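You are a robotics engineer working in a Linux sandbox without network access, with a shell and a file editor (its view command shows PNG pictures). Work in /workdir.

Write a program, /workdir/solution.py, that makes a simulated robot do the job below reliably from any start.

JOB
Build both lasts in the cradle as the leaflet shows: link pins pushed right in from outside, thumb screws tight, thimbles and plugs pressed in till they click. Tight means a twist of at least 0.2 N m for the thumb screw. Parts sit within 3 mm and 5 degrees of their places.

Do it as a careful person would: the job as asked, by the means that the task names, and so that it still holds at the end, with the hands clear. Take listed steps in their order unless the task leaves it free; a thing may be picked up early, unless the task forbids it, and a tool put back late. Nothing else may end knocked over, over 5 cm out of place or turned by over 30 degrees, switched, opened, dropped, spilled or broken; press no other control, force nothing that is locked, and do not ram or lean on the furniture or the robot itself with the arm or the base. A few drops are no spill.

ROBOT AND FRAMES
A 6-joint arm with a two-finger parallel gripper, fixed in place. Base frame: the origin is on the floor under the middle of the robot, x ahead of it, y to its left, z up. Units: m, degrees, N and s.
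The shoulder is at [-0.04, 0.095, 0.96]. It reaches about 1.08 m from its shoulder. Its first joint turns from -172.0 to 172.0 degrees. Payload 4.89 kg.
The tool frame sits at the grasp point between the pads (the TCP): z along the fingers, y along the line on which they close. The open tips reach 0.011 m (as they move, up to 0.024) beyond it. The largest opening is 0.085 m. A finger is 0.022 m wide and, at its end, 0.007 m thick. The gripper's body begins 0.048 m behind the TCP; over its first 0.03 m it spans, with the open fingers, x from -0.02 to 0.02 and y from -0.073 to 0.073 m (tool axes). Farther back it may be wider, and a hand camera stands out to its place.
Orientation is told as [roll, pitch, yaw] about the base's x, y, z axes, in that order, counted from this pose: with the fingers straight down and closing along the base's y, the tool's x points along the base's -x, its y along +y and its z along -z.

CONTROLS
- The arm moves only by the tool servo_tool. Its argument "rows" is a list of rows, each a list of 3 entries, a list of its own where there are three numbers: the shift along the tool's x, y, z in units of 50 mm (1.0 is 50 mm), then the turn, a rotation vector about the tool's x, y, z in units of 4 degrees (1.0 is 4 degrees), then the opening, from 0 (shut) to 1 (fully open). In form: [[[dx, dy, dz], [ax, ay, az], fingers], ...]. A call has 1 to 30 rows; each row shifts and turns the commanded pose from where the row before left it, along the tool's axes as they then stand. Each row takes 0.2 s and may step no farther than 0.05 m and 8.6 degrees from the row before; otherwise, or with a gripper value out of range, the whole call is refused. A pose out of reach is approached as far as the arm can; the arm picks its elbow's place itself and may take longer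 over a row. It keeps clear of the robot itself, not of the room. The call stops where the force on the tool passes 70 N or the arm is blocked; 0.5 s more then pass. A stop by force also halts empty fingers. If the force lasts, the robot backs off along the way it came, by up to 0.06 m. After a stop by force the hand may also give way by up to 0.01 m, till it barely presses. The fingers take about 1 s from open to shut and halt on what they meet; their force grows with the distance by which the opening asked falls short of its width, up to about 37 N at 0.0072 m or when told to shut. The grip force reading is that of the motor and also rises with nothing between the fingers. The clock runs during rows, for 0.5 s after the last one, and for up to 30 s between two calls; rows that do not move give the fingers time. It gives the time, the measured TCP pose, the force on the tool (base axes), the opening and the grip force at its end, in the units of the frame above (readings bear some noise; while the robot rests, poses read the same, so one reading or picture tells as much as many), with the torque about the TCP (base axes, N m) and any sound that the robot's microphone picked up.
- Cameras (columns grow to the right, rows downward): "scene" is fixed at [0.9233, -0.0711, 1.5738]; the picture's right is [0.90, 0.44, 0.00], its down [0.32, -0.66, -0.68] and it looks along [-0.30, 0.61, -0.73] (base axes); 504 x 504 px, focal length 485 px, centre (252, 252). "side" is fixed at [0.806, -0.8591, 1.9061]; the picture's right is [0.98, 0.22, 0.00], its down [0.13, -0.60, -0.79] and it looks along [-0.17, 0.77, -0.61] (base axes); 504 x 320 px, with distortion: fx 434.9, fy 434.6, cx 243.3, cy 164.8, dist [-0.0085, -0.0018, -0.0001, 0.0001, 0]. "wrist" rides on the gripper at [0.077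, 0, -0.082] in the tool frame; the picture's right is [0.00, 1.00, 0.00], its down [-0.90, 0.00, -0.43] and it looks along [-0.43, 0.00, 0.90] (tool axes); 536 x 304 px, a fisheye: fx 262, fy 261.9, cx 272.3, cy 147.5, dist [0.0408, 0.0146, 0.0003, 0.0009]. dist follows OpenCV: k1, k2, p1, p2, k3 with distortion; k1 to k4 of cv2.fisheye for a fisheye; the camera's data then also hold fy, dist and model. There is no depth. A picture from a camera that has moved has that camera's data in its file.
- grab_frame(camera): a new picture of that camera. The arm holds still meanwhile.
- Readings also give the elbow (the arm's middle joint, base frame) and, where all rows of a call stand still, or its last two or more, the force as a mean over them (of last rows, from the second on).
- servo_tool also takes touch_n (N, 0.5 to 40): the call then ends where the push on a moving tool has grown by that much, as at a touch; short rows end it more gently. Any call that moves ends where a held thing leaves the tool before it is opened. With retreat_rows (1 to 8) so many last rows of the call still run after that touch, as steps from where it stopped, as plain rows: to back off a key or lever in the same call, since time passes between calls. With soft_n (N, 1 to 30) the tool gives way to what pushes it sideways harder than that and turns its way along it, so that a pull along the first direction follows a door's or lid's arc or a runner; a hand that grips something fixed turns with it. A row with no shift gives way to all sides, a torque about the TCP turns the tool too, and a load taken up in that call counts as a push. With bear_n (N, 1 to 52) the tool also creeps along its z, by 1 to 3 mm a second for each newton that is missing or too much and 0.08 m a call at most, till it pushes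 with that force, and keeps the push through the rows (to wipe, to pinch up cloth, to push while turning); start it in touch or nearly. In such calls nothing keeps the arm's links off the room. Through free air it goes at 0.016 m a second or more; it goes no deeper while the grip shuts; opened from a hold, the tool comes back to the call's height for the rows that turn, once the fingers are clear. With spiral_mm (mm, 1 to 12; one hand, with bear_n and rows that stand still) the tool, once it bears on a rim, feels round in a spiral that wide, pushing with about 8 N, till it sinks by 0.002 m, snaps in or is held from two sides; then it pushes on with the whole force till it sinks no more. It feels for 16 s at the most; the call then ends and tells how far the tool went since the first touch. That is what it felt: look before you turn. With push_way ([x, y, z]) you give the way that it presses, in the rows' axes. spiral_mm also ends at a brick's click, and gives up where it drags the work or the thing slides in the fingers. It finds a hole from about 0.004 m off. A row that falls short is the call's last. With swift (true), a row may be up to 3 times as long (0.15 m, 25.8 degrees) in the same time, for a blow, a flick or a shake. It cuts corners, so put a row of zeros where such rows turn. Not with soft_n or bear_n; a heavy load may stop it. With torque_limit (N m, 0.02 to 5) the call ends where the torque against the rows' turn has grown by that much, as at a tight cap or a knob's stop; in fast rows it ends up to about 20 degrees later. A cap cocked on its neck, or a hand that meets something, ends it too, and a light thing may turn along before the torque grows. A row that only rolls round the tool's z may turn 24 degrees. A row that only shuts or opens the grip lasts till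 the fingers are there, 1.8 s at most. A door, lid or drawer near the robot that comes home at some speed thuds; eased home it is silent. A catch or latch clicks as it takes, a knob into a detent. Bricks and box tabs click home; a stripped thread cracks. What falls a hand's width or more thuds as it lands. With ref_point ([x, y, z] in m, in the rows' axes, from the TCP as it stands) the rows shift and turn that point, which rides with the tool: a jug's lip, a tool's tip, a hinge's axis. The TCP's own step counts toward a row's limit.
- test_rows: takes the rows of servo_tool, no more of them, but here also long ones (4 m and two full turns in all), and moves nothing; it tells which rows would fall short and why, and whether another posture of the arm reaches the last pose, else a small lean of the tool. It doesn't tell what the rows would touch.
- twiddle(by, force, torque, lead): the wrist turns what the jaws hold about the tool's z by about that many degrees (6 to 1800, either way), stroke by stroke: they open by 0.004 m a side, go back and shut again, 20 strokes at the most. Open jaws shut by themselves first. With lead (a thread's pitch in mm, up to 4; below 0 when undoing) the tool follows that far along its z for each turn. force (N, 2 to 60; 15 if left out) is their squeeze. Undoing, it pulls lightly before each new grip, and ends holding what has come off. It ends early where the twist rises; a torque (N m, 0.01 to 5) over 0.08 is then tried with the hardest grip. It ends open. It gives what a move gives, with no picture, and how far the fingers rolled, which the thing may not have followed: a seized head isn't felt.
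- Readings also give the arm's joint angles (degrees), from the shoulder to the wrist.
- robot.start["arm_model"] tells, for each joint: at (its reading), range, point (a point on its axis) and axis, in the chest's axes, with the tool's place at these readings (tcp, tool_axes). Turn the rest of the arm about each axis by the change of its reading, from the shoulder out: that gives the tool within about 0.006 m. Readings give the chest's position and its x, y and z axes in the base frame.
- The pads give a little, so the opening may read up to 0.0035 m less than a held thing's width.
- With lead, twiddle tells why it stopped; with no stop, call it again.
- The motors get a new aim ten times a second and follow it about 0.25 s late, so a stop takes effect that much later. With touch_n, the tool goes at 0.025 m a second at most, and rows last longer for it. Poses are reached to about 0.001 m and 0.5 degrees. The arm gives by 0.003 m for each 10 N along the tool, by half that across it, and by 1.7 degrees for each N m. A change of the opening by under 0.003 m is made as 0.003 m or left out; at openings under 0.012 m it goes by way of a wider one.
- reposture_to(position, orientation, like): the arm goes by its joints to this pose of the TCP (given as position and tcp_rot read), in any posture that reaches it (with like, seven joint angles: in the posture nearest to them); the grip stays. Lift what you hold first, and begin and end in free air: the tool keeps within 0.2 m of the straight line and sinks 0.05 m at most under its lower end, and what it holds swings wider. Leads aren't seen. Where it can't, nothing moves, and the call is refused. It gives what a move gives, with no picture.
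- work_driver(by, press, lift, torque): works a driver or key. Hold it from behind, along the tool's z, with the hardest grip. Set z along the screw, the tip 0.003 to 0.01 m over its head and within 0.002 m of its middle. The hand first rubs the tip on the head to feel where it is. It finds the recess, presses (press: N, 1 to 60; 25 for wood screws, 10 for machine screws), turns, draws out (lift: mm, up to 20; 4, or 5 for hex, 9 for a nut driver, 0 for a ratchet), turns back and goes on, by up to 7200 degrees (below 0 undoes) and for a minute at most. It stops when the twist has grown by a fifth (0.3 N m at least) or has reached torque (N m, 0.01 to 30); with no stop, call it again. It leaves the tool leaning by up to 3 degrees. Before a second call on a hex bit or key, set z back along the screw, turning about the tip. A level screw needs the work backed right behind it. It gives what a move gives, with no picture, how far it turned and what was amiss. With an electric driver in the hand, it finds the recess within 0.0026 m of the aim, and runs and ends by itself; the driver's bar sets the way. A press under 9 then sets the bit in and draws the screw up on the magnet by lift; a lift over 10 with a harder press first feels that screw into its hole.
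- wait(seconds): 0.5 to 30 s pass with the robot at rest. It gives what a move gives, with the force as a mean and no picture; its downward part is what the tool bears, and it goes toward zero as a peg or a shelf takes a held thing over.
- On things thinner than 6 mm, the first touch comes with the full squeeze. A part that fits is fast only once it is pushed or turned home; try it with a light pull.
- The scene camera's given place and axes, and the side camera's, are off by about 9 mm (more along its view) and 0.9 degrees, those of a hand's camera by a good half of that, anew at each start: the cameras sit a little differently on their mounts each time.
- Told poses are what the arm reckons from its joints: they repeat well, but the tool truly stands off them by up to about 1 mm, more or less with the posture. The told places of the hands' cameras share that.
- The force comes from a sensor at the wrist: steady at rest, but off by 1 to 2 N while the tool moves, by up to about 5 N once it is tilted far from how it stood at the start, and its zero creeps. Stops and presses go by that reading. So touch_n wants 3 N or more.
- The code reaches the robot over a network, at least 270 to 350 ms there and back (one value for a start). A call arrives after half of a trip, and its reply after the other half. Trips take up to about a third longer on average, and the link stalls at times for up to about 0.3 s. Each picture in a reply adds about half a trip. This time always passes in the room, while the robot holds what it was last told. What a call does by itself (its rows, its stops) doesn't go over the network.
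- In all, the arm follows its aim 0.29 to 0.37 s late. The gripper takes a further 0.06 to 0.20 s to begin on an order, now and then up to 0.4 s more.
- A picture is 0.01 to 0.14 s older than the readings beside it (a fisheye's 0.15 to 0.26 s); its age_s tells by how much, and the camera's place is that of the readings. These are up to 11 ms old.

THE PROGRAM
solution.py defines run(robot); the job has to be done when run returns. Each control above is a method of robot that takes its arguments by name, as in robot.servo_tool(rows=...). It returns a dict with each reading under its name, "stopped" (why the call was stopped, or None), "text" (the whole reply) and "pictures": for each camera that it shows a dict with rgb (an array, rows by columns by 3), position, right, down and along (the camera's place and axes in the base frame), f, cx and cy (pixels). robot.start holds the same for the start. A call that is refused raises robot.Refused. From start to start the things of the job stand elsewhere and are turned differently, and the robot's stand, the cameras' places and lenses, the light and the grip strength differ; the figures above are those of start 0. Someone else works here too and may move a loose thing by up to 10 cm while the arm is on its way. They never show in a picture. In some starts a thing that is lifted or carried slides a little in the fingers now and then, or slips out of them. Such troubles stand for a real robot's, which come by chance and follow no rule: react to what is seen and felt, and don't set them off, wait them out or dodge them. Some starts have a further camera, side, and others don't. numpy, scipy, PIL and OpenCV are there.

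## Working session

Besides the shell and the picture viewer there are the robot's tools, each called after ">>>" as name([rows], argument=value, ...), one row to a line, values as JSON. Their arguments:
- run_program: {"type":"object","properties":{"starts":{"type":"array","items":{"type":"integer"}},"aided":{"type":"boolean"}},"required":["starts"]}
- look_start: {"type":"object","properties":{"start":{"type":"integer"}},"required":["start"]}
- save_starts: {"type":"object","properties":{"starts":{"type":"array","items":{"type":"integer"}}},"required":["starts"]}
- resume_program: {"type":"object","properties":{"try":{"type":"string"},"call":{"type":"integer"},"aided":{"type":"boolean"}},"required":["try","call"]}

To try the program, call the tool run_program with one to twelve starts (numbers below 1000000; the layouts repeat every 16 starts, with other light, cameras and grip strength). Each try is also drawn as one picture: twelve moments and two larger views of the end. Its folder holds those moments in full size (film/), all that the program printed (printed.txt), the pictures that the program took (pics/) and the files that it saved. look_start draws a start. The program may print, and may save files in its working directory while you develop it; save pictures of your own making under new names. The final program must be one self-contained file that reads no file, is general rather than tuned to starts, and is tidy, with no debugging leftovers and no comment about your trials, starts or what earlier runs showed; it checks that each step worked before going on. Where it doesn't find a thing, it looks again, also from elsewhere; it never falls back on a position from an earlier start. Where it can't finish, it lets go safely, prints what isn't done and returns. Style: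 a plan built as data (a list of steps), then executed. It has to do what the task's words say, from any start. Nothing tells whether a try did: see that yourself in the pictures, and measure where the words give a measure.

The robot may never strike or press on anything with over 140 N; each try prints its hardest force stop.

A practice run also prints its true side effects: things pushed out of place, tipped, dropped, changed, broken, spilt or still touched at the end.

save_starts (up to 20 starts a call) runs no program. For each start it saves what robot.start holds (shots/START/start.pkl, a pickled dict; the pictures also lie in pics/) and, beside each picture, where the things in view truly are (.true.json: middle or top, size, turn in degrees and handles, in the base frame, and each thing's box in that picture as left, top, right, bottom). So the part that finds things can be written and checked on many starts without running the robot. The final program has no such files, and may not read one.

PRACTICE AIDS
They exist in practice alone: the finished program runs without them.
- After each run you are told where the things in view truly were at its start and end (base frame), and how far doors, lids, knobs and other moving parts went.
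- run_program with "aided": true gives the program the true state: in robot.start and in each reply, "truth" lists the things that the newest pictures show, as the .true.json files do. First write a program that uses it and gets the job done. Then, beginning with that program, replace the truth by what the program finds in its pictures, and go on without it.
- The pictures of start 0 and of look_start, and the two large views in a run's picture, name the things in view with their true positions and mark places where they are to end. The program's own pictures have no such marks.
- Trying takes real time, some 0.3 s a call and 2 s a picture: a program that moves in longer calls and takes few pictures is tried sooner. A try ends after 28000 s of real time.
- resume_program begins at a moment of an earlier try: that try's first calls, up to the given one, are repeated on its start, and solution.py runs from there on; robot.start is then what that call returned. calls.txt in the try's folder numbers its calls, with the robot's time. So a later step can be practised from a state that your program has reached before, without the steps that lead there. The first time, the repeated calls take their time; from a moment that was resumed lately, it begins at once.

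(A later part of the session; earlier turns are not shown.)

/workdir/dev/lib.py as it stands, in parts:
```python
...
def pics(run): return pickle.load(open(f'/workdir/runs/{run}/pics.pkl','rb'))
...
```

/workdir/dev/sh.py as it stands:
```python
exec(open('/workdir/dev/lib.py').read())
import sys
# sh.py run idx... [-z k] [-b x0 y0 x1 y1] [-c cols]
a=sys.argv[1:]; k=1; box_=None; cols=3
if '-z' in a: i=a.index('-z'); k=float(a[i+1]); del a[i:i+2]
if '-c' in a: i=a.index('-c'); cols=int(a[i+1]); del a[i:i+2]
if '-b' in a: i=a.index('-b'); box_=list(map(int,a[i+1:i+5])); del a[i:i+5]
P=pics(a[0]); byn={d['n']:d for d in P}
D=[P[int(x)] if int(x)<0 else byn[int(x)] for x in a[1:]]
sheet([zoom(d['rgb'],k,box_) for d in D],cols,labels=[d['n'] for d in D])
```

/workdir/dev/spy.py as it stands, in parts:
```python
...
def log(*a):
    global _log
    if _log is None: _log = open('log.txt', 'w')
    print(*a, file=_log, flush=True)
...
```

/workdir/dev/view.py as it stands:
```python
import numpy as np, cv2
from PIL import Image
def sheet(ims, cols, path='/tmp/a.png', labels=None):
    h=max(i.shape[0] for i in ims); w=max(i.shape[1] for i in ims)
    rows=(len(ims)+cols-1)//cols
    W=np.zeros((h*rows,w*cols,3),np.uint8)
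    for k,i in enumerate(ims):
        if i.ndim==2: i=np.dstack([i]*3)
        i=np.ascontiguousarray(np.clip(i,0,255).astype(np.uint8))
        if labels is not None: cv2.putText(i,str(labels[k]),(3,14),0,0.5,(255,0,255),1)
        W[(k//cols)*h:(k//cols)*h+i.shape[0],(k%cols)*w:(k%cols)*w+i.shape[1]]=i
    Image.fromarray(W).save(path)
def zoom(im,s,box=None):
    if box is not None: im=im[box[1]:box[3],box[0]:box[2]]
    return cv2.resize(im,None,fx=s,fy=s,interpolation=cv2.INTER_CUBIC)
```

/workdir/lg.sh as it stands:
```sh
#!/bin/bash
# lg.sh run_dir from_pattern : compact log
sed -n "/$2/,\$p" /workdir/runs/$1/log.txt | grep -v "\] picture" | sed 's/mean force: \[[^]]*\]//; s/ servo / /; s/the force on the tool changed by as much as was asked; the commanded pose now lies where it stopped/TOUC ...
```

```bash
cd /workdir && ./lg.sh 018_start9 "STEP 16" 150 | head -48; ./lg.sh 018_start2 "STEP 16" 150 | head -40
```

```text
== STEP 16 [222] build_in ('cone block',1,'joint')
 [223] 525s 18 p=[344.1,797.5,871.8] r=[-0.1,0.1,33.8] F=[1.1,-0.1,0.2] o=61.9 g=0.1 
 fit inspect cone block v=[-0.4 0.6 0. 0. 0. -0.2] s=0.99 n=116 e=0.28 at [ 35.8 354.8 -11.3] err [ 0.4 0.7 -0.2] -0.4
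 [225] 531s 24 {'touch_n': 6} p=[343.1,798.6,771.7] r=[-0.1,0.1,33.3] F=[1.3,-0.5,0.6] o=61.9 g=0.1 
 [226] 534s 1 p=[343.0,798.5,771.9] r=[-0.1,0.2,33.3] F=[1.2,-0.6,0.6] o=40.9 g=35.5 
 HELD cone block [227] truth-belief in tool [ 0.4 -0.7 -0.2] tilt 0
 fit take cone block v=[-0. 0.3 0. 0. 0. -0.1] s=0.88 n=156 e=0.45 at [ 35.9 355.2 -11.5] err [ 0.4 1. -0.2] -0.5
 fit take cone block v=[-0.3 -0.1 0.7 -0.4 0.2 -0. ] s=0.98 n=167 e=0.34 at [ 35.5 355.1 -11.5] err [0.1 1. 0.5] -0.6
 [228] 536s 6 p=[342.8,798.8,796.3] r=[-0.1,0.2,33.3] F=[1.5,-0.4,-0.4] o=40.9 g=35.5 
 [229] 541s 17 p=[475.9,524.1,881.6] r=[0.1,0.3,44.7] F=[1.5,-0.7,-0.6] o=40.9 g=35.5 
 HELD cone block [230] truth-belief in tool [ 0.5 -0.7 0.4] tilt 0
 fit watch_load cone block v=[-0.7 -0.7 0.9 0.5 0.6 -0.3] s=0.90 n=163 e=0.32 at [-65.9 59.1 -0.4] err [-0.5 -0.1 2. ] -0.5
 [231] 544s 9 {'touch_n': 5} p=[476.0,523.7,850.6] r=[0.1,0.3,44.7] F=[1.6,0.0,-0.6] o=40.3 g=35.4 
 [232] 545s 3 p=[473.8,522.8,850.7] r=[0.1,0.3,44.7] F=[0.9,-0.3,-0.8] o=40.3 g=35.5 
 lined [-0.1 0.5 -0.2 0.2 0.1 -0.2]
 [233] 550s 18 {'touch_n': 5} p=[474.3,522.6,829.8] r=[0.0,0.2,44.7] F=[1.6,-0.4,0.7] o=40.3 g=35.7 row 17: TOUCH2
 HELD cone block [234] truth-belief in tool [ 0.5 -0. -0.3] tilt 0
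 fit watch_load cone block v=[ 2.6 0.2 4. -0.3 -5.1 -0.2] s=0.56 n=83 e=0.61 at [-62.3 59.6 -0.3] err [3.1 0.2 4.1] -0.4
 [235] 552s 4 p=[474.1,522.5,833.0] r=[0.1,0.3,44.7] F=[0.9,-0.1,-1.3] o=40.3 g=35.0 
 OFF cone block [235] in tool [ 2.9 -0.3 4.9] tilt 0 yaw 0 z [0.801,0.846] o=40.3
 [236] 554s 3 p=[473.8,522.8,834.2] r=[0.0,4.8,45.1] F=[5.2,2.6,-0.5] o=40.3 g=35.5 
 OFF cone block [236] in tool [ 3.5 -0.8 4.1] tilt 4 yaw -0 z [0.798,0.85] o=40.3
 [237] 555s 4 p=[473.8,522.8,834.2] r=[0.0,4.8,45.1] F=[5.4,2.7,-0.3] o=40.3 g=35.2 
 OFF cone block [237] in tool [ 3.5 -0.8 4.1] tilt 4 yaw -0 z [0.798,0.85] o=40.3
 [238] 557s 3 p=[473.5,522.5,834.5] r=[0.1,4.6,45.1] F=[8.1,7.0,0.2] o=40.3 g=35.7 
 OFF cone block [238] in tool [ 3.1 -0.9 4.4] tilt 3 yaw -0 z [0.799,0.85] o=40.3
 [239] 559s 4 p=[473.4,522.5,834.4] r=[0.1,4.5,45.1] F=[7.9,7.2,-0.2] o=40.3 g=35.1 
 OFF cone block [239] in tool [ 3.1 -0.9 4.3] tilt 3 yaw -0 z [0.798,0.85] o=40.3
 [240] 560s 3 p=[472.6,521.9,835.3] r=[0.1,4.1,45.1] F=[12.9,10.2,0.1] o=40.3 g=35.0 
 OFF cone block [240] in tool [ 2.9 -0.4 4.3] tilt 3 yaw -0 z [0.8,0.85] o=40.3
 [241] 562s 4 p=[472.5,521.9,835.2] r=[0.1,4.1,45.1] F=[12.6,9.8,-0.2] o=40.3 g=34.9 
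 OFF cone block [241] in tool [ 2.8 -0.4 4.2] tilt 3 yaw -0 z [0.8,0.85] o=40.3
 lined [ 1.1 -0.1 2.1 -0.1 -1.2 0. ]
 [242] 564s 8 {'touch_n': 5} p=[473.0,522.4,833.0] r=[0.0,3.8,45.1] F=[3.9,1.6,-1.6] o=40.3 g=35.3 row 5: TOUCH2
 OFF cone block [242] in tool [ 3.6 -0.4 4.1] tilt 2 yaw -0 z [0.799,0.847] o=40.3
 HELD cone block [243] truth-belief in tool [ 3.6 -0.4 4.1] tilt 2 SLID
 fit watch_load cone block v=[-0.6 -1. 0.1 0.6 -2.8 -0.9] s=0.51 n=64 e=0.70 at [-64.6 60.1 -0.7] err [ 3.2 -0.6 4.5] -0.8
 [244] 566s 4 p=[472.9,522.3,835.9] r=[0.0,3.7,45.1] F=[4.7,2.1,-2.6] o=40.3 g=35.1 
 OFF cone block [244] in tool [2.8 0.6 4.1] tilt 2 yaw 1 z [0.802,0.85] o=40.3
 [245] 568s 3 p=[474.3,522.5,837.4] r=[-0.2,7.6,45.5] F=[5.7,5.4,-2.9] o=40.3 g=34.8 
 OFF cone block [245] in tool [ 3.2 -0. 4.9] tilt 4 yaw 1 z [0.8,0.853] o=40.3
 [246] 569s 3 p=[474.4,522.1,838.0] r=[-0.2,7.5,45.5] F=[7.4,8.2,-2.2] o=40.3 g=34.6 
 OFF cone block [246] in tool [3. 0.3 4.5] tilt 4 yaw 1 z [0.801,0.853] o=40.3
 [247] 571s 4 p=[474.4,522.0,838.1] r=[-0.2,7.5,45.5] F=[7.4,8.0,-1.9] o=40.3 g=34.5 
 OFF cone block [247] in tool [3. 0.4 4.5] tilt 4 yaw 1 z [0.801,0.853] o=40.3
 [248] 573s 3 p=[474.2,521.8,838.3] r=[-0.2,7.2,45.5] F=[10.1,11.5,-1.1] o=40.3 g=35.3 
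 OFF cone block [248] in tool [2.7 0.4 4.8] tilt 4 yaw 1 z [0.802,0.853] o=40.3
 lined [ 1.2 -0.1 2.1 0.2 -0.9 -0.4]
== STEP 16 [222] build_in ('cone block',1,'joint')
 [223] 541s 17 p=[460.9,801.7,871.7] r=[0.1,0.1,44.8] F=[0.7,0.7,0.2] o=62.9 g=0.2 
 fit inspect cone block v=[-0.2 0.2 0. 0. 0. 0.4] s=0.96 n=120 e=0.37 at [121. 329.6 0.5] err [-0.1 0.2 -0. ] 0.5
 [225] 549s 30 {'touch_n': 6} p=[484.4,843.7,772.8] r=[0.1,-8.1,45.6] F=[0.7,0.5,0.1] o=62.4 g=0.1 
 [226] 550s 1 {'touch_n': 6} p=[484.4,843.8,773.0] r=[0.1,-8.1,45.6] F=[0.6,0.8,0.4] o=62.4 g=0.1 
 [227] 552s 1 p=[484.3,843.8,773.1] r=[0.1,-8.1,45.6] F=[0.7,0.8,0.1] o=40.3 g=27.8 
 HELD cone block [228] truth-belief in tool [-0.1 -0.2 -0. ] tilt 0
 fit take cone block v=[ 0.4 -0.4 0. 0. 0. 0. ] s=0.68 n=153 e=0.59 at [121.4 329.1 0.5] err [ 0.3 -0.2 -0. ] -0.5
 fit take cone block v=[-0.5 0.1 0.9 -0.2 0. 0.2] s=0.73 n=165 e=0.28 at [120.9 329. 0.7] err [-0.2 -0.1 0.8] -0.3
 [229] 555s 6 p=[484.8,843.9,798.0] r=[0.1,-8.1,45.6] F=[0.1,0.8,-1.6] o=40.3 g=28.7 
 [230] 560s 18 p=[543.8,522.3,883.5] r=[0.1,-8.1,45.6] F=[1.1,1.1,-1.1] o=40.3 g=28.1 
 HELD cone block [231] truth-belief in tool [ 0.4 -0.5 0.3] tilt 0
 fit watch_load cone block v=[-0.5 -0.2 0. 0.1 0.3 -0.2] s=0.80 n=179 e=0.37 at [-65. 59.6 0.5] err [-0.7 0.4 1.3] -0.5
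 [232] 563s 9 {'touch_n': 5} p=[544.0,522.3,851.9] r=[0.1,-8.1,45.6] F=[0.3,0.5,-0.4] o=40.3 g=28.3 
 [233] 565s 3 p=[542.2,520.9,852.2] r=[0.1,-8.1,45.6] F=[0.4,0.8,-0.9] o=40.3 g=28.7 
 [234] 566s 3 p=[542.8,520.0,852.1] r=[0.2,-8.2,45.6] F=[0.9,1.5,-0.8] o=40.3 g=28.7 
 [235] 568s 3 p=[541.8,519.7,852.5] r=[0.1,-8.1,45.6] F=[1.2,1.4,-1.1] o=40.3 g=28.2 
 lined [-0.6 0. 0.4 0. 0. 0. ]
 [236] 572s 18 {'touch_n': 5} p=[542.1,520.1,831.2] r=[0.1,-8.2,45.6] F=[0.7,1.1,0.0] o=40.3 g=28.7 / row 18: TOUCH2
 HELD cone block [237] truth-belief in tool [ 0.4 -0.2 0. ] tilt 0
 fit watch_load cone block v=[ 2.6 -2.2 4.1 0. -3.6 -2.8] s=0.53 n=94 e=0.63 at [-62.9 59.6 -2.2] err [ 2.9 -1.8 4.9] -3.2
 [238] 574s 3 p=[542.1,520.2,833.8] r=[0.1,-8.1,45.6] F=[0.9,1.1,-1.9] o=40.3 g=28.1 
 OFF cone block [238] in tool [3.7 2. 4.3] tilt 0 yaw 3 z [0.801,0.846] o=40.3
 [239] 576s 3 p=[541.4,521.1,834.8] r=[0.1,-4.9,47.8] F=[5.9,2.7,-1.7] o=40.3 g=28.0 
 OFF cone block [239] in tool [3.9 2.4 3.4] tilt 2 yaw 3 z [0.799,0.848] o=40.3
 [240] 578s 4 p=[541.4,521.1,834.8] r=[0.1,-4.9,47.9] F=[5.9,2.4,-1.8] o=40.3 g=28.2 
 OFF cone block [240] in tool [3.9 2.3 3.4] tilt 2 yaw 3 z [0.799,0.848] o=40.3
 [241] 579s 3 p=[540.1,520.4,835.8] r=[0.1,-5.4,47.8] F=[10.5,7.7,-1.3] o=40.3 g=27.7 
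 OFF cone block [241] in tool [4. 1.9 3.5] tilt 1 yaw 3 z [0.801,0.849] o=40.3
 [242] 581s 4 p=[539.9,520.4,835.9] r=[0.1,-5.4,47.7] F=[10.2,7.5,-0.9] o=40.3 g=28.6 
 OFF cone block [242] in tool [3.9 1.8 3.6] tilt 1 yaw 3 z [0.801,0.849] o=40.3
 [243] 583s 3 p=[539.3,520.3,836.1] r=[0.1,-5.6,47.7] F=[11.8,8.7,-1.2] o=40.3 g=27.9 
 OFF cone block [243] in tool [3.4 1.5 2.9] tilt 1 yaw 3 z [0.802,0.849] o=40.3
 lined [ 0.9 -0.1 1.5 -0. -1.1 -0.7]
 [244] 584s 8 {'touch_n': 5} p=[539.7,520.4,835.6] r=[0.0,-5.7,47.5] F=[3.0,1.0,-2.2] o=40.3 g=28.3 row 4: TOUCH2
 OFF cone block [244] in tool [3.8 1.8 3.4] tilt 1 yaw 3 z [0.802,0.848] o=40.3
 HELD cone block [245] truth-belief in tool [3.8 1.8 3.4] tilt 1 SLID
 fit watch_load cone block v=[-0.1 1.4 1.7 0.2 -3.7 1.8] s=0.58 n=110 e=0.50 at [-64.1 60.2 1.5] err [ 3.3 -0.2 6. ] -1.5
 [246] 587s 4 p=[539.5,520.6,838.8] r=[0.0,-5.8,47.5] F=[4.1,2.1,-3.2] o=40.3 g=28.5 
 OFF cone block [246] in tool [4. 0.1 5.3] tilt 1 yaw 1 z [0.805,0.851] o=40.3
```

```bash
cd /workdir && ./lg.sh 018_start6 "STEP 6" 190 | grep -v "^ *File\|^ *~\|^ *\^\|o=7[12].[0-9] g=0.[012] $" | head -32; ./lg.sh 018_start8 "STEP 9" 190 | head -12;  ./lg.sh 018_start10 "STEP 6" 190 | head -14; ./lg.sh 018_start0 "STEP 9" 160 | head -18
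```

```text
== STEP 6 [81] build_in ('heel part',-1,'forepart')
 fit inspect heel part v=[0.1 0.4 0. 0. 0. 0. ] s=0.97 n=216 e=0.22 at [ -69.4 -232.7 -3. ] err [ 1.1 -0.2 0.6] -0.0
 [85] 206s 1 p=[468.6,319.9,791.8] r=[-0.1,-0.1,42.1] F=[0.0,0.0,0.2] o=0.0 g=18.9 
TROUBLE the fingers did not close on the heel part
== STEP 6 [106] build_in ('heel part',-1,'forepart')
 fit inspect heel part v=[0.2 0.1 0. 0. 0. 0.1] s=0.97 n=214 e=0.24 at [ 19.2 -192.6 -0.4] err [ 0.7 -0.5 0.6] -0.5
 [110] 276s 1 p=[505.1,409.3,791.8] r=[0.1,0.0,44.2] F=[0.4,0.2,0.8] o=53.6 g=25.8 
 HELD heel part [111] truth-belief in tool [ 1.4 -0.2 0.6] tilt 0
 fit take heel part v=[-0.2 -0.2 0. 0. 0. 0. ] s=0.87 n=94 e=0.46 at [ 19. -192.8 -0.4] err [1.1 0. 0.6] 0.5
 fit take heel part v=[-1. 0.1 -0.6 -0.1 -1.8 0.3] s=0.89 n=99 e=0.40 at [ 19.5 -192.6 -0.2] err [0.2 0.1 0. ] 0.8
 [112] 279s 6 p=[505.0,409.3,816.4] r=[0.1,0.0,44.2] F=[0.4,-0.4,-2.7] o=53.6 g=25.1 
 [113] 281s 15 p=[505.1,409.3,921.7] r=[-0.1,0.0,44.2] F=[0.0,0.2,-0.8] o=26.0 g=1.2 row 5: the held thing left the tool; the commanded pose is now the measured one
 OFF heel part [113] in tool [-67.3 -42.7 130.6] tilt 0 yaw 29 z [0.74,0.835] o=26.0
TROUBLE the arm did not get to where it was sent (row 5: the held thing left the tool; the commanded pose is now the measured one)
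Traceback (most recent call last):
<run_path>.Trouble: the arm did not get to where it was sent (row 5: the held thing left the tool; the commanded pose is now the measured one)

== STEP 9 [131] build_in ('link plate',-1,'joint')
 [132] 311s 19 p=[773.4,143.4,904.2] r=[0.0,0.3,40.9] F=[-0.3,0.3,0.0] o=19.8 g=0.1 
 fit inspect tray v=[ 0.8 -0.1 0. 0. 0. -0.1] s=0.94 n=119 e=0.18 at [ -99.8 -374.5 -4.4] 
 [134] 317s 24 {'touch_n': 6} p=[773.7,143.4,804.2] r=[0.0,0.3,40.9] F=[0.2,0.5,0.6] o=19.8 g=0.0 
 [135] 319s 1 p=[773.7,143.4,804.2] r=[0.0,0.3,40.4] F=[0.4,0.3,0.2] o=6.1 g=39.8 
 HELD link plate [136] truth-belief in tool [1.1 0.1 0.5] tilt 0
 [137] 321s 6 p=[773.5,143.6,828.7] r=[0.0,0.3,40.4] F=[0.5,-0.2,-1.6] o=6.1 g=40.0 
 [138] 325s 20 p=[593.6,474.8,917.2] r=[-0.1,0.3,45.0] F=[0.4,0.3,-0.3] o=0.0 g=32.6 heard: thud / row 17: the held thing left the tool; the commanded pose is now the measured one
 OFF link plate [138] in tool [ 21.2 -41.6 111.6] tilt 90 yaw -85 z [0.748,0.8] o=0.0
TROUBLE the arm did not get to where it was sent (row 17: the held thing left the tool; the commanded pose is now the measured one)
Traceback (most recent call last):
 File "solution.py",line 1343,in run
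== STEP 6 [86] build_in ('heel part',-1,'forepart')
 [87] 202s 30 p=[630.0,314.2,891.1] r=[0.0,-0.2,-133.0] F=[0.4,-0.4,0.8] o=72.0 g=0.1 
 [88] 203s 1 p=[630.0,314.2,891.2] r=[0.0,-0.2,-133.0] F=[0.5,-0.1,0.7] o=72.0 g=0.0 
 fit inspect heel part v=[-0.4 -0.5 0. 0. 0. 0.1] s=0.97 n=203 e=0.24 at [-169.6 -200. -178.1] err [ 0.2 -1.4 -0.1] 0.0
 [90] 209s 24 {'touch_n': 6} p=[629.8,315.1,791.0] r=[0.0,-0.2,-133.0] F=[-0.5,-0.8,0.7] o=72.0 g=0.0 
 [91] 212s 1 p=[629.9,315.1,791.2] r=[0.0,-0.2,-133.0] F=[-0.7,-0.9,0.8] o=53.5 g=41.9 
 HELD heel part [92] truth-belief in tool [ 0.2 1.4 -0.1] tilt 0
 fit take heel part v=[-0.1 -0.1 0. 0. 0. 0.1] s=0.81 n=127 e=0.52 at [-169.5 -200. -178. ] err [ 0.2 -1.4 -0.1] 0.1
 fit take heel part v=[-0.3 -0. -0.3 -0. -0.7 0. ] s=0.82 n=131 e=0.49 at [-169.7 -200. -178. ] err [-0.2 -1.4 -0.3] 0.2
 [93] 214s 6 p=[629.5,314.9,815.9] r=[0.0,-0.1,-133.0] F=[0.0,-0.2,-2.6] o=53.5 g=41.6 
 [94] 219s 30 p=[580.5,389.9,922.0] r=[0.0,-0.2,-19.4] F=[0.0,-0.3,-0.1] o=12.0 g=1.6 heard: thud / row 20: the held thing left the tool; the commanded pose is now the measured one
 OFF heel part [94] in tool [-117.8 -79. 144.2] tilt 117 yaw -138 z [0.727,0.821] o=12.0
TROUBLE the arm did not get to where it was sent (row 20: the held thing left the tool; the commanded pose is now the measured one)
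Traceback (most recent call last):
== STEP 9 [133] build_in ('link plate',-1,'joint')
 [134] 335s 20 p=[806.2,212.8,902.6] r=[0.1,0.0,54.4] F=[-0.6,0.0,-0.5] o=20.0 g=0.0 
 fit inspect tray v=[ 1.4 -0.8 0. 0. 0. -0.1] s=0.92 n=117 e=0.27 at [ -88.3 -392.2 9.5] 
 [136] 342s 24 {'touch_n': 6} p=[807.7,213.5,803.6] r=[0.1,0.0,54.4] F=[-0.7,-0.5,-0.1] o=20.0 g=0.2 
 [137] 344s 1 p=[807.7,213.5,803.7] r=[0.1,0.0,54.4] F=[-0.4,-0.7,-0.2] o=6.0 g=36.3 
 HELD link plate [138] truth-belief in tool [ 0.6 0.2 -0.1] tilt 0
 [139] 347s 6 p=[807.8,213.5,828.7] r=[0.1,0.0,54.4] F=[-0.4,-0.5,-2.0] o=6.0 g=35.8 
 [140] 352s 20 p=[593.1,543.9,862.2] r=[0.3,-0.2,45.5] F=[-0.4,-0.6,-1.5] o=6.0 g=35.7 
 HELD link plate [141] truth-belief in tool [ 1.3 -0. 0.4] tilt 0
 [142] 354s 3 p=[593.1,544.1,855.8] r=[0.3,-0.2,45.5] F=[0.0,-0.3,-1.3] o=6.0 g=36.0 
 lined [ 0. 0.1 0.1 0.3 -0.2 0.3]
 [143] 356s 25 {'touch_n': 5} p=[593.2,544.1,851.5] r=[0.3,-0.1,45.5] F=[-0.4,-0.2,0.5] o=6.0 g=35.5 row 7: TOUCH2
 HELD link plate [144] truth-belief in tool [ 1.4 -0.1 -0.3] tilt 0
 [145] 358s 3 p=[593.5,544.0,854.4] r=[0.3,-0.2,45.5] F=[0.1,-0.6,-1.1] o=6.0 g=36.2 
 [146] 360s 3 p=[591.8,544.2,854.6] r=[-0.1,0.0,45.1] F=[0.0,-0.3,-1.7] o=6.0 g=35.5 
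 [147] 362s 3 p=[592.3,545.9,854.2] r=[-0.1,0.0,45.0] F=[-0.2,-0.3,-1.3] o=6.0 g=36.1 
 [148] 364s 3 p=[593.0,544.9,854.5] r=[-0.1,0.0,45.0] F=[0.1,-0.5,-1.5] o=6.0 g=35.8 
 lined [ 0.4 -0.6 -0. -0.1 0. -0.2]
```

```bash
cd /workdir && ./lg.sh 018_start0 "STEP 6" 160 | grep -v "^ \[" | head -14; ./lg.sh 018_start0 "STEP 9" 160 | grep "lined\|TOUCH\|HELD" | cut -c1-110 | sed -n '1,200p' | awk 'NR%3==0 || 1' | head -24; cd dev; python sh.py 018_start0 132 141 144 -z 2.5 -b 150 20 400 260
```

```text
== STEP 6 [93] build_in ('heel part',-1,'forepart')
 fit inspect heel part v=[0.7 0.3 0. 0. 0. 0.1] s=0.97 n=205 e=0.24 at [-188.4 2.3 -70.8] err [0.3 0.7 0.4] 0.1
 HELD heel part [98] truth-belief in tool [ 0.3 -0.7 0.4] tilt 0
 fit take heel part v=[0.3 0.2 0. 0. 0. 0.3] s=0.85 n=151 e=0.55 at [-187.9 2.1 -70.6] err [0.6 0.9 0.4] 0.4
 fit take heel part v=[-0.3 0.1 0.5 -0. -0.3 0.9] s=0.85 n=159 e=0.49 at [-187.2 2.5 -69.7] err [0.3 1.1 0.9] 1.2
 HELD heel part [101] truth-belief in tool [ 1. -0.8 0.4] tilt 0
 fit watch_load heel part v=[-0.6 0.1 0.5 0.1 -0.1 0.1] s=0.88 n=156 e=0.47 at [-32. -58.5 0.8] err [0.1 1. 1.4] 0.8
 lined [ 0. -0.6 0.2 -0.1 -0.1 -0.2]
 HELD heel part [106] truth-belief in tool [ 1.1 0.1 -0.5] tilt 0
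 fit watch_load heel part v=[-1. -0. 1.2 0.2 -0.6 0.2] s=0.85 n=151 e=0.50 at [-29.1 -59.3 0.9] err [-0.2 0. 1.2] 0.8
 letgo heel part [ 0.3 -0.5 0.2 -0.1 -0.1 -0.2]
 fit measure right forepart v=[ 0.1 -0.2 0. 0. 0. -0.1] s=0.87 n=209 e=0.42 at [-28.2 -60.2 0.3] err [0.3 0.5 0.4] 0.2
 fit measure heel part v=[ 0.4 -0.1 0. 0. 0. -0.4] s=0.88 n=185 e=0.45 at [-28.4 -60.4 -0.4] err [1.3 0. 0.4] -0.4
== STEP 7 [110] square_up (-1,)
 HELD link plate [138] truth-belief in tool [ 0.6 0.2 -0.1] tilt 0
 HELD link plate [141] truth-belief in tool [ 1.3 -0. 0.4] tilt 0
 lined [ 0. 0.1 0.1 0.3 -0.2 0.3]
 [143] 356s 25 {'touch_n': 5} p=[593.2,544.1,851.5] r=[0.3,-0.1,45.5] F=[-0.4,-0.2,0.5] o=6.0 g=35.5 row 7: TO
 HELD link plate [144] truth-belief in tool [ 1.4 -0.1 -0.3] tilt 0
 lined [ 0.4 -0.6 -0. -0.1 0. -0.2]
 [149] 366s 25 {'touch_n': 5} p=[593.0,545.0,851.5] r=[-0.1,0.0,45.0] F=[-0.2,-0.4,0.3] o=6.0 g=35.9 row 6: TO
 HELD link plate [150] truth-belief in tool [ 1.2 0.1 -0.3] tilt 0
 lined [-0.1 -0.2 -0.1 -0.1 0. -0.2]
 [153] 372s 25 {'touch_n': 5} p=[593.9,543.5,851.6] r=[-0.1,0.0,45.0] F=[-0.5,-0.4,0.2] o=6.0 g=35.5 row 6: TO
 HELD link plate [154] truth-belief in tool [ 0.8 0.3 -0.2] tilt 0
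 lined [ 0.5 -0. -0.4 -0.1 -0. 0.3]
 [158] 380s 25 {'touch_n': 5} p=[594.2,545.4,851.7] r=[-0.1,0.0,45.5] F=[-0.2,-0.4,0.1] o=6.0 g=35.8 row 5: TO
 HELD link plate [159] truth-belief in tool [ 1.6 -0.1 -0.1] tilt 0
 lined [-0.1 -0.2 0.2 -0.1 -0. 0.3]
 [162] 386s 25 {'touch_n': 5} p=[592.4,543.8,849.5] r=[-0.1,-0.1,45.5] F=[1.2,0.7,-1.3] o=6.0 g=35.8 row 7: TO
 HELD link plate [163] truth-belief in tool [ 0.7 -0.2 -0.3] tilt 0
 lined [-0.3 0. 0.2 0.3 -0.1 -0.2]
 [166] 392s 23 {'touch_n': 5} p=[593.0,545.3,851.8] r=[0.3,-0.1,45.0] F=[-0.4,-0.2,0.2] o=6.0 g=36.2 row 4: TO
 HELD link plate [167] truth-belief in tool [0.7 0.3 0. ] tilt 0
 lined [ 0. 0.5 -0.1 -0.1 0. -0.2]
 [170] 399s 25 {'touch_n': 5} p=[592.8,543.5,851.8] r=[-0.1,0.0,45.0] F=[-0.5,-0.2,0.3] o=6.0 g=35.5 row 6: TO
 HELD link plate [171] truth-belief in tool [ 1.4 -0.4 0. ] tilt 0
 lined [-0.1 -0.5 -0.1 -0.1 -0. 0.3]Traceback (most recent call last):
  File "/workdir/dev/sh.py", line 9, in <module>
    D=[P[int(x)] if int(x)<0 else byn[int(x)] for x in a[1:]]
                                  ~~~^^^^^^^^
KeyError: 132
```

View /tmp/a.png

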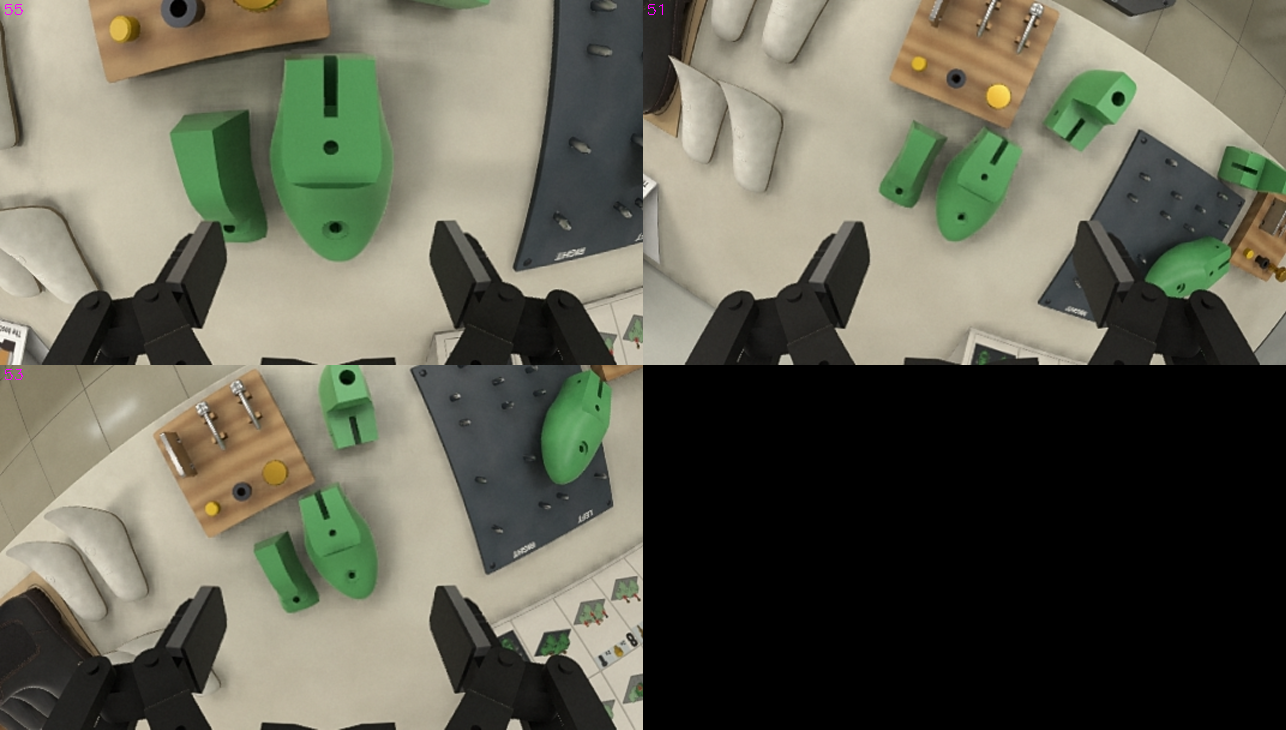

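```bash
cd /workdir && ./lg.sh 018_start0 "STEP 7" 160 | head -16;  ./lg.sh 018_start0 "STEP 9" 160 | grep "TOUCH" | cut -c1-140; cd dev; python -c "
exec(open('lib.py').read())
P=pics('018_start0'); print([d['n'] for d in P if d['n']>105][:14])
for d in P:
  if d['n'] in (141,163): print([(t['name'],t['centre'],t['yaw'],t['size']) for t in d['truth'] if 'right' in t['name'] or 'heel' in t['name'] or 'plate' in t['name']])
"; python sh.py 018_start0 119 141 163 -z 2.2 -b 170 0 380 300
```

```text
== STEP 7 [110] square_up (-1,)
 [111] 278s 7 p=[616.6,567.5,866.7] r=[0.2,14.8,45.1] F=[-0.2,-0.6,0.8] o=60.0 g=0.1 
 fit measure right forepart v=[-0.1 -0. 0. 0. 0. 0. ] s=0.87 n=208 e=0.41 at [-28.3 -60.3 0.3] err [0.2 0.5 0.4] 0.3
 fit measure heel part v=[ 0. -0. 0. 0. 0. 0.] s=0.88 n=185 e=0.43 at [-28.4 -60.5 -0.4] err [1.3 0. 0.4] -0.4
 [113] 282s 9 p=[593.1,544.0,843.4] r=[-0.1,0.1,45.0] F=[-0.1,-0.3,0.1] o=62.8 g=0.2 
 [114] 286s 13 {'touch_n': 5} p=[593.4,544.0,813.8] r=[-0.1,0.1,45.0] F=[0.0,-0.2,-0.1] o=62.8 g=0.1 
 [115] 288s 1 p=[593.4,544.0,813.9] r=[-0.1,0.1,45.0] F=[0.2,-0.2,0.0] o=47.3 g=14.7 
 [116] 290s 4 {'touch_n': 10} p=[593.7,544.6,813.8] r=[-0.1,0.0,45.1] F=[0.5,0.2,0.1] o=47.3 g=14.0 
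 [117] 292s 1 p=[593.6,544.5,813.9] r=[-0.1,0.1,45.1] F=[-0.5,-0.2,0.1] o=62.0 g=0.0 
 [118] 294s 4 p=[594.0,544.5,894.2] r=[-0.1,0.0,45.1] F=[0.0,-0.1,-0.6] o=62.0 g=0.2 
 [119] 296s 8 p=[616.5,567.3,866.6] r=[0.0,15.0,45.1] F=[-0.9,-0.5,0.9] o=62.0 g=0.2 
 fit measure right forepart v=[0.3 0.5 0. 0. 0. 0.2] s=0.84 n=202 e=0.39 at [-28. -60. 0.5] err [-0.2 0.3 0.4] 0.4
 fit measure heel part v=[-0.2 0.1 0. 0. 0. 0.1] s=0.90 n=190 e=0.36 at [-28.6 -60.2 -0.2] err [1.1 0.1 0.4] -0.3
== STEP 8 [120] build_in ('link plate',1,'joint')
 [121] 302s 18 p=[228.2,708.3,905.0] r=[0.3,0.1,45.7] F=[0.0,-0.1,-0.4] o=20.0 g=0.1 
 fit inspect tray v=[ 0.4 -0.6 0. 0. 0. -0.3] s=0.91 n=114 e=0.33 at [-140.5 363.3 0.6] 
 [143] 356s 25 {'touch_n': 5} p=[593.2,544.1,851.5] r=[0.3,-0.1,45.5] F=[-0.4,-0.2,0.5] o=6.0 g=35.5 row 7: TOUCH2
 [149] 366s 25 {'touch_n': 5} p=[593.0,545.0,851.5] r=[-0.1,0.0,45.0] F=[-0.2,-0.4,0.3] o=6.0 g=35.9 row 6: TOUCH2
 [153] 372s 25 {'touch_n': 5} p=[593.9,543.5,851.6] r=[-0.1,0.0,45.0] F=[-0.5,-0.4,0.2] o=6.0 g=35.5 row 6: TOUCH2
 [158] 380s 25 {'touch_n': 5} p=[594.2,545.4,851.7] r=[-0.1,0.0,45.5] F=[-0.2,-0.4,0.1] o=6.0 g=35.8 row 5: TOUCH2
 [162] 386s 25 {'touch_n': 5} p=[592.4,543.8,849.5] r=[-0.1,-0.1,45.5] F=[1.2,0.7,-1.3] o=6.0 g=35.8 row 7: TOUCH2
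 [166] 392s 23 {'touch_n': 5} p=[593.0,545.3,851.8] r=[0.3,-0.1,45.0] F=[-0.4,-0.2,0.2] o=6.0 g=36.2 row 4: TOUCH2
 [170] 399s 25 {'touch_n': 5} p=[592.8,543.5,851.8] r=[-0.1,0.0,45.0] F=[-0.5,-0.2,0.3] o=6.0 g=35.5 row 6: TOUCH2
 [174] 405s 25 {'touch_n': 5} p=[591.8,544.0,851.5] r=[-0.1,0.0,45.5] F=[-0.3,-0.6,0.2] o=6.0 g=36.1 row 6: TOUCH2
 [178] 411s 25 {'touch_n': 5} p=[594.2,544.5,851.7] r=[-0.1,0.1,45.5] F=[-0.7,-0.1,0.2] o=6.0 g=35.8 row 6: TOUCH2
 [184] 421s 25 {'touch_n': 5} p=[591.5,546.3,851.9] r=[0.2,0.1,45.0] F=[-0.1,-0.6,0.4] o=6.0 g=35.7 row 6: TOUCH2
 [188] 427s 25 {'touch_n': 5} p=[594.6,542.8,851.7] r=[0.2,0.1,45.0] F=[-0.8,-0.4,-0.2] o=6.0 g=36.0 row 6: TOUCH2
 [192] 433s 25 {'touch_n': 5} p=[594.5,545.7,851.4] r=[-0.4,0.0,45.5] F=[-0.6,-0.1,0.2] o=6.0 g=35.6 row 6: TOUCH2
 [196] 440s 25 {'touch_n': 5} p=[591.9,543.2,850.5] r=[0.2,-0.2,45.2] F=[0.1,0.2,-1.6] o=6.0 g=35.8 row 7: TOUCH2
[106, 110, 112, 120, 122, 125, 128, 131, 135, 138, 141, 144, 150, 154]
[('heel part', [0.475, 0.596, 0.795], 45.0, [0.095, 0.057, 0.095]), ('link plate', [0.508, 0.629, 0.792], 45.0, [0.058, 0.006, 0.044]), ('right forepart', [0.645, 0.598, 0.776], 45.0, [0.15, 0.082, 0.057]), ('heel part', [0.559, 0.51, 0.795], 45.0, [0.095, 0.057, 0.095]), ('link plate', [0.592, 0.543, 0.83], 46.0, [0.058, 0.006, 0.044])]
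[('heel part', [0.475, 0.596, 0.795], 45.0, [0.095, 0.057, 0.095]), ('link plate', [0.508, 0.629, 0.792], 45.0, [0.058, 0.006, 0.044]), ('right forepart', [0.645, 0.598, 0.776], 45.0, [0.15, 0.082, 0.057]), ('heel part', [0.559, 0.51, 0.795], 45.0, [0.095, 0.057, 0.095]), ('link plate', [0.592, 0.543, 0.818], 46.0, [0.058, 0.006, 0.044])]Traceback (most recent call last):
  File "/workdir/dev/sh.py", line 9, in <module>
    D=[P[int(x)] if int(x)<0 else byn[int(x)] for x in a[1:]]
                                  ~~~^^^^^^^^
KeyError: 119
```

View /tmp/a.png

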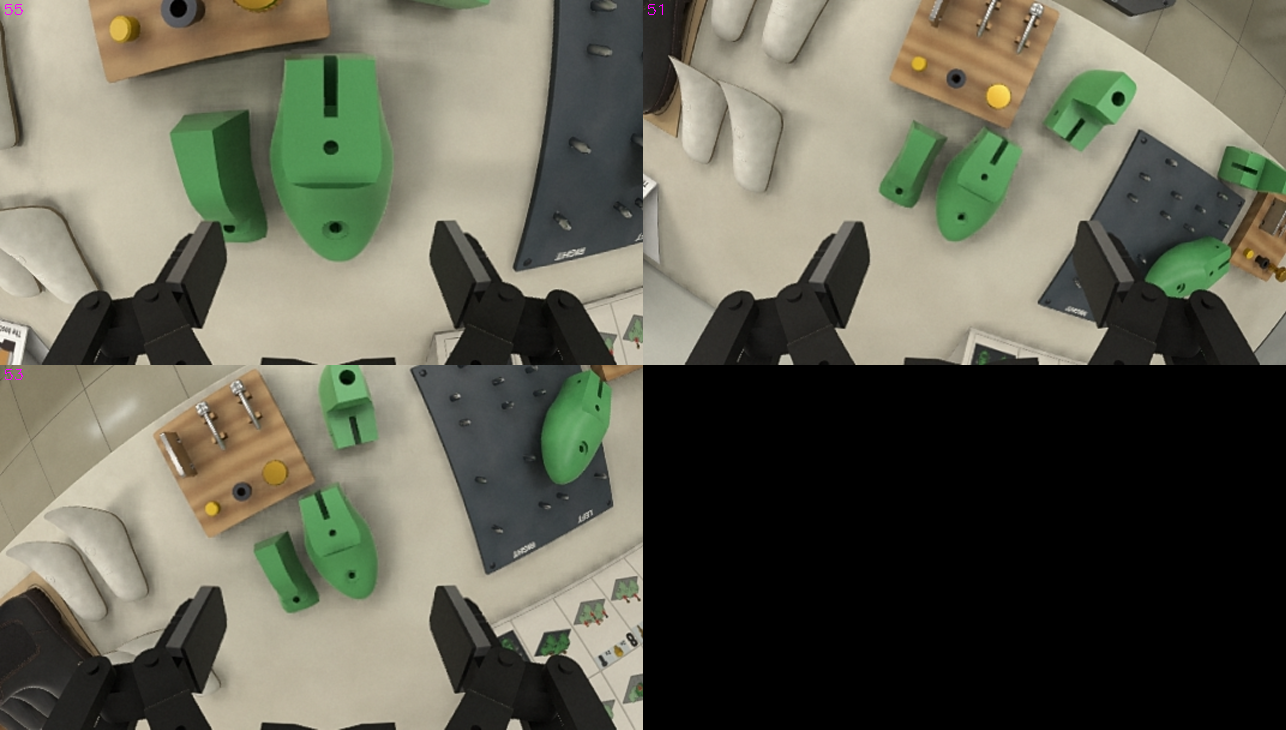

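```bash
cd /workdir/dev; python sh.py 018_start0 120 141 163 -z 2.2 -b 170 0 380 300 && echo ok
```

```text
ok
```

View /tmp/a.png

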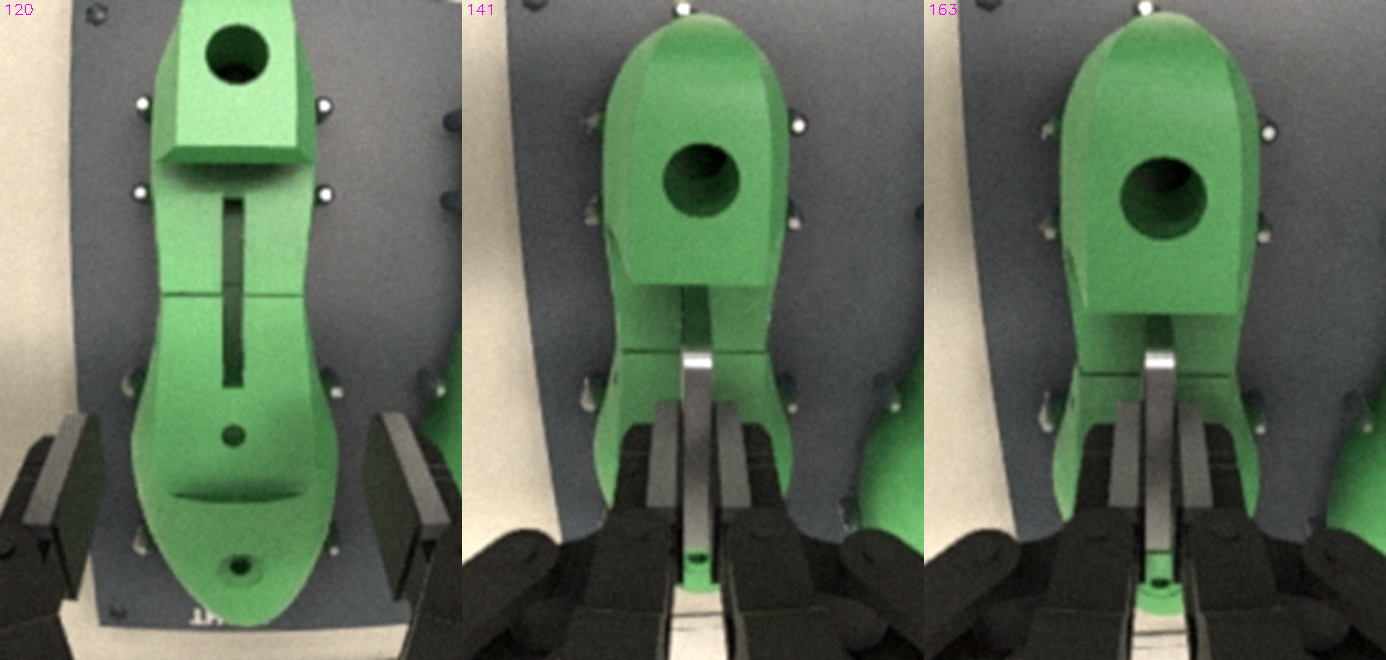

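```bash
cd /workdir; python - <<'E'
import re,glob
rows={}
S=[0,2,3,4,5,6,7,8,9,10,12,13]
for s in S:
    t=open(f'runs/018_start{s}/log.txt').read()
    for blk in t.split('== STEP ')[1:]:
        h=blk.split('\n')[0]; i=int(h.split()[0])
        if 'build_in' in h: rows.setdefault((i,h.split('build_in')[1]),{})[s]=blk.count('lined')
for k,v in sorted(rows.items()): print(f'{k[0]:3}{k[1]:38}',' '.join(f"{v.get(s,'-'):>2}" for s in S))
E
./lg.sh 018_start13 "STEP 18" 210 | sed 's/the twist at the wrist rose to the torque asked for/TWIST/' | head -24; ./lg.sh 018_start13 "STEP 22" 150 | head -24;  sed -n '/== END/,$p' runs/018_start13/log.txt | sed 's/  */ /g'
```

```text
== STEP 18 [239] build_in ('thumb screw',1,'forepart')
 [240] 597s 20 p=[258.2,780.5,915.7] r=[-0.1,-0.1,40.0] F=[-0.2,-0.4,0.2] o=40.0 g=0.0 
 fit inspect tray v=[-0.1 0.4 0. 0. 0. 0. ] s=0.99 n=107 e=0.23 at [-95.8 403.6 -4.8] 
 [242] 604s 24 {'touch_n': 6} p=[257.9,780.8,817.0] r=[-0.1,-0.1,40.0] F=[-0.3,0.1,0.5] o=40.0 g=0.0 
 [243] 605s 1 p=[257.9,780.8,817.1] r=[-0.1,-0.1,40.0] F=[-0.1,0.1,0.5] o=25.6 g=43.6 
 HELD thumb screw [244] truth-belief in tool [-0.3 0.2 0.2] tilt 0
 [245] 608s 6 p=[257.7,780.5,841.5] r=[-0.1,-0.1,40.0] F=[-0.2,-0.4,-1.4] o=25.6 g=43.4 
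 [246] 613s 20 p=[576.4,554.4,894.6] r=[0.0,0.0,44.5] F=[-1.0,-0.7,-0.6] o=25.6 g=43.6 
 HELD thumb screw [247] truth-belief in tool [-0.3 -0.7 -0.3] tilt 0
 fit measure left forepart v=[-0.8 -0.2 0. 0. 0. -0.7] s=0.97 n=58 e=0.37 at [-27.7 60.7 -1. ] err [-1.2 -0.4 0.8] -1.0
 fit measure heel part v=[-0. 0. 0. 0. 0. -0.] s=1.00 n=2 e=0.48 at [-27.6 58.8 -0.6] err [ 0.2 -0.3 0.9] -0.6
 [248] 616s 3 p=[576.0,554.3,889.2] r=[0.0,0.0,44.0] F=[-1.1,-0.4,-0.4] o=25.6 g=44.0 
 [249] 617s 3 p=[575.6,555.3,888.6] r=[0.0,0.0,44.0] F=[-1.0,-0.6,-0.2] o=25.6 g=44.1 
 [250] 619s 3 p=[577.1,554.7,888.4] r=[0.0,0.0,44.0] F=[-1.3,-0.7,-0.1] o=25.6 g=43.3 
 lined [ 0.5 -0.7 -0.4 0. 0.1 -0. ]
 [251] 623s 17 {'touch_n': 5} p=[576.7,554.7,868.1] r=[0.0,0.0,44.0] F=[-2.0,-0.6,2.9] o=25.6 g=43.2 
 HELD thumb screw [252] truth-belief in tool [-0.6 0. 0.2] tilt 0
 letgo thumb screw [ 0.3 -0.4 4.3 0. 0.1 -0. ]
 [253] 626s 1 p=[576.8,554.8,866.4] r=[0.0,0.0,44.0] F=[-0.2,-0.4,0.6] o=40.4 g=0.0 
 [254] 627s 3 p=[576.7,554.9,893.7] r=[0.0,0.0,44.0] F=[-0.6,-0.6,-0.1] o=40.4 g=0.1 
== STEP 19 [254] tighten (1,)
 [255] 630s 8 p=[576.0,554.3,867.7] r=[0.0,0.0,44.0] F=[0.1,-0.6,0.7] o=37.2 g=0.2 
 [256] 673s twidd 0 {'by': 600,'force': 15,'torque': 0.35,'lead': 1.25} p=[575.8,554.8,866.3] r=[0.4,0.2,-15.6] F=[-0.2,-0.4,0.1] o=38.4 g=0.0 / fingers rolled: 600.0 / strokes: 5
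 [257] 676s 10 p=[575.9,554.8,866.1] r=[-0.1,0.3,43.9] F=[-0.8,-0.4,0.3] o=38.4 g=0.0 
== STEP 22 [279] build_in ('plug',1,'forepart')
 [280] 910s 18 p=[317.0,710.9,892.7] r=[-0.2,0.1,40.2] F=[-0.4,-0.9,-0.5] o=30.0 g=0.1 
 fit inspect tray v=[-0.3 -0.2 0. 0. 0. 0.2] s=1.00 n=116 e=0.18 at [-96.1 403.4 -4.6] 
 [282] 916s 24 {'touch_n': 6} p=[317.1,711.0,792.5] r=[-0.2,0.1,40.2] F=[-0.1,0.0,0.3] o=30.0 g=0.1 
 [283] 918s 1 p=[317.1,711.0,792.8] r=[-0.1,0.1,40.2] F=[-0.4,0.2,0.9] o=16.0 g=43.6 
 HELD plug [284] truth-belief in tool [-0.3 0.1 0.4] tilt 1
 [285] 921s 6 p=[317.2,710.7,817.6] r=[-0.2,0.1,40.2] F=[-0.1,-0.8,-0.6] o=16.0 g=44.2 
 [286] 926s 19 p=[621.1,593.3,838.7] r=[0.1,0.2,43.9] F=[0.0,-0.7,0.5] o=16.0 g=43.9 
 HELD plug [287] truth-belief in tool [-0.1 -0.2 0.3] tilt 0
 fit measure left forepart v=[1.2 1. 0. 0. 0. 1.6] s=0.91 n=101 e=0.56 at [-26.6 59.7 0.6] err [-0.7 -0.1 0.8] -0.4
 fit measure heel part v=[0. 0. 0. 0. 0. 0.] s=0.00 n=0 e=9.00 at [-27.5 58.8 -0.6] err [ 0.9 -1. 0.9] -0.6
 [288] 928s 3 p=[620.3,595.2,832.5] r=[0.1,0.2,45.4] F=[-0.9,-0.7,0.0] o=16.0 g=43.6 
 [289] 930s 3 p=[620.2,596.1,832.4] r=[0.1,0.2,45.4] F=[-0.7,-0.6,0.0] o=16.0 g=44.3 
 lined [-0. 0.4 -0.4 0.1 0.1 -0.2]
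 [290] 933s 12 {'touch_n': 5} p=[620.1,596.1,819.7] r=[0.1,0.2,45.4] F=[-0.3,-0.4,0.3] o=16.0 g=43.8 
 HELD plug [291] truth-belief in tool [-0.2 -0.1 0.3] tilt 0
 letgo plug [-0. 0.5 1.9 0.1 0.1 -0.2]
 [292] 935s 1 p=[620.1,596.1,819.8] r=[0.1,0.2,45.4] F=[-0.6,-0.4,0.7] o=30.4 g=0.1 
 [293] 937s 4 p=[620.5,596.3,894.1] r=[0.1,0.2,45.4] F=[-0.5,0.3,-0.3] o=30.4 g=0.0 
== STEP 23 [293] press ('plug',1)
 [294] 940s 7 p=[620.0,595.3,853.8] r=[0.1,0.2,45.4] F=[-0.1,0.3,0.8] o=30.4 g=0.1 
 [295] 941s 1 p=[620.0,595.3,853.8] r=[0.1,0.2,45.4] F=[-0.6,-0.3,0.8] o=0.0 g=32.4 
 [296] 946s 16 {'touch_n': 28} p=[619.6,595.0,827.4] r=[0.1,0.2,45.4] F=[-0.3,-0.5,0.2] o=0.0 g=32.6 
 [297] 951s 22 {'touch_n': 28} p=[620.9,595.6,823.4] r=[0.0,-0.1,45.4] F=[-2.9,-1.4,4.4] o=0.0 g=34.2 / heard: snap / row 22: TOUCH2
== END
 TRUTH left forepart [49.2 58.8 27.6] yaw 1 tilt 0
 TRUTH heel part [-74.5 59.5 46.6] yaw 0 tilt 0
 TRUTH cone block [-13. 58.8 71.6] yaw 1 tilt 0
 TRUTH link plate [-26.4 59.5 43.6] yaw 1 tilt 0
 TRUTH link pin [-8.7 71.6 34.6] yaw -179 tilt 90
 TRUTH link pin [-44.8 70.9 34.6] yaw -180 tilt 90
 TRUTH right forepart [ 47.1 -57.8 27.6] yaw 2 tilt 0
 TRUTH heel part [-75.9 -60.7 46.6] yaw 0 tilt 0
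 TRUTH cone block [-14.4 -61.4 71.6] yaw 2 tilt 0
 TRUTH link plate [-27.1 -61.4 43.6] yaw 0 tilt 0
 TRUTH link pin [-45.5 -72.7 34.6] yaw 0 tilt 90
 TRUTH link pin [ -9.4 -73.4 34.6] yaw 3 tilt 90
 TRUTH thumb screw [20.3 59.5 71.6] yaw -113 tilt 0
 TRUTH steel thimble [-88.6 59.5 82.6] yaw -90 tilt 0
 TRUTH size plug [78.9 57.4 39.6] yaw -90 tilt 0
 TRUTH thumb screw [ 18.1 -60. 71.6] yaw -121 tilt 0Traceback (most recent call last):
  File "<stdin>", line 7, in <module>
ValueError: invalid literal for int() with base 10: '{i}'
```

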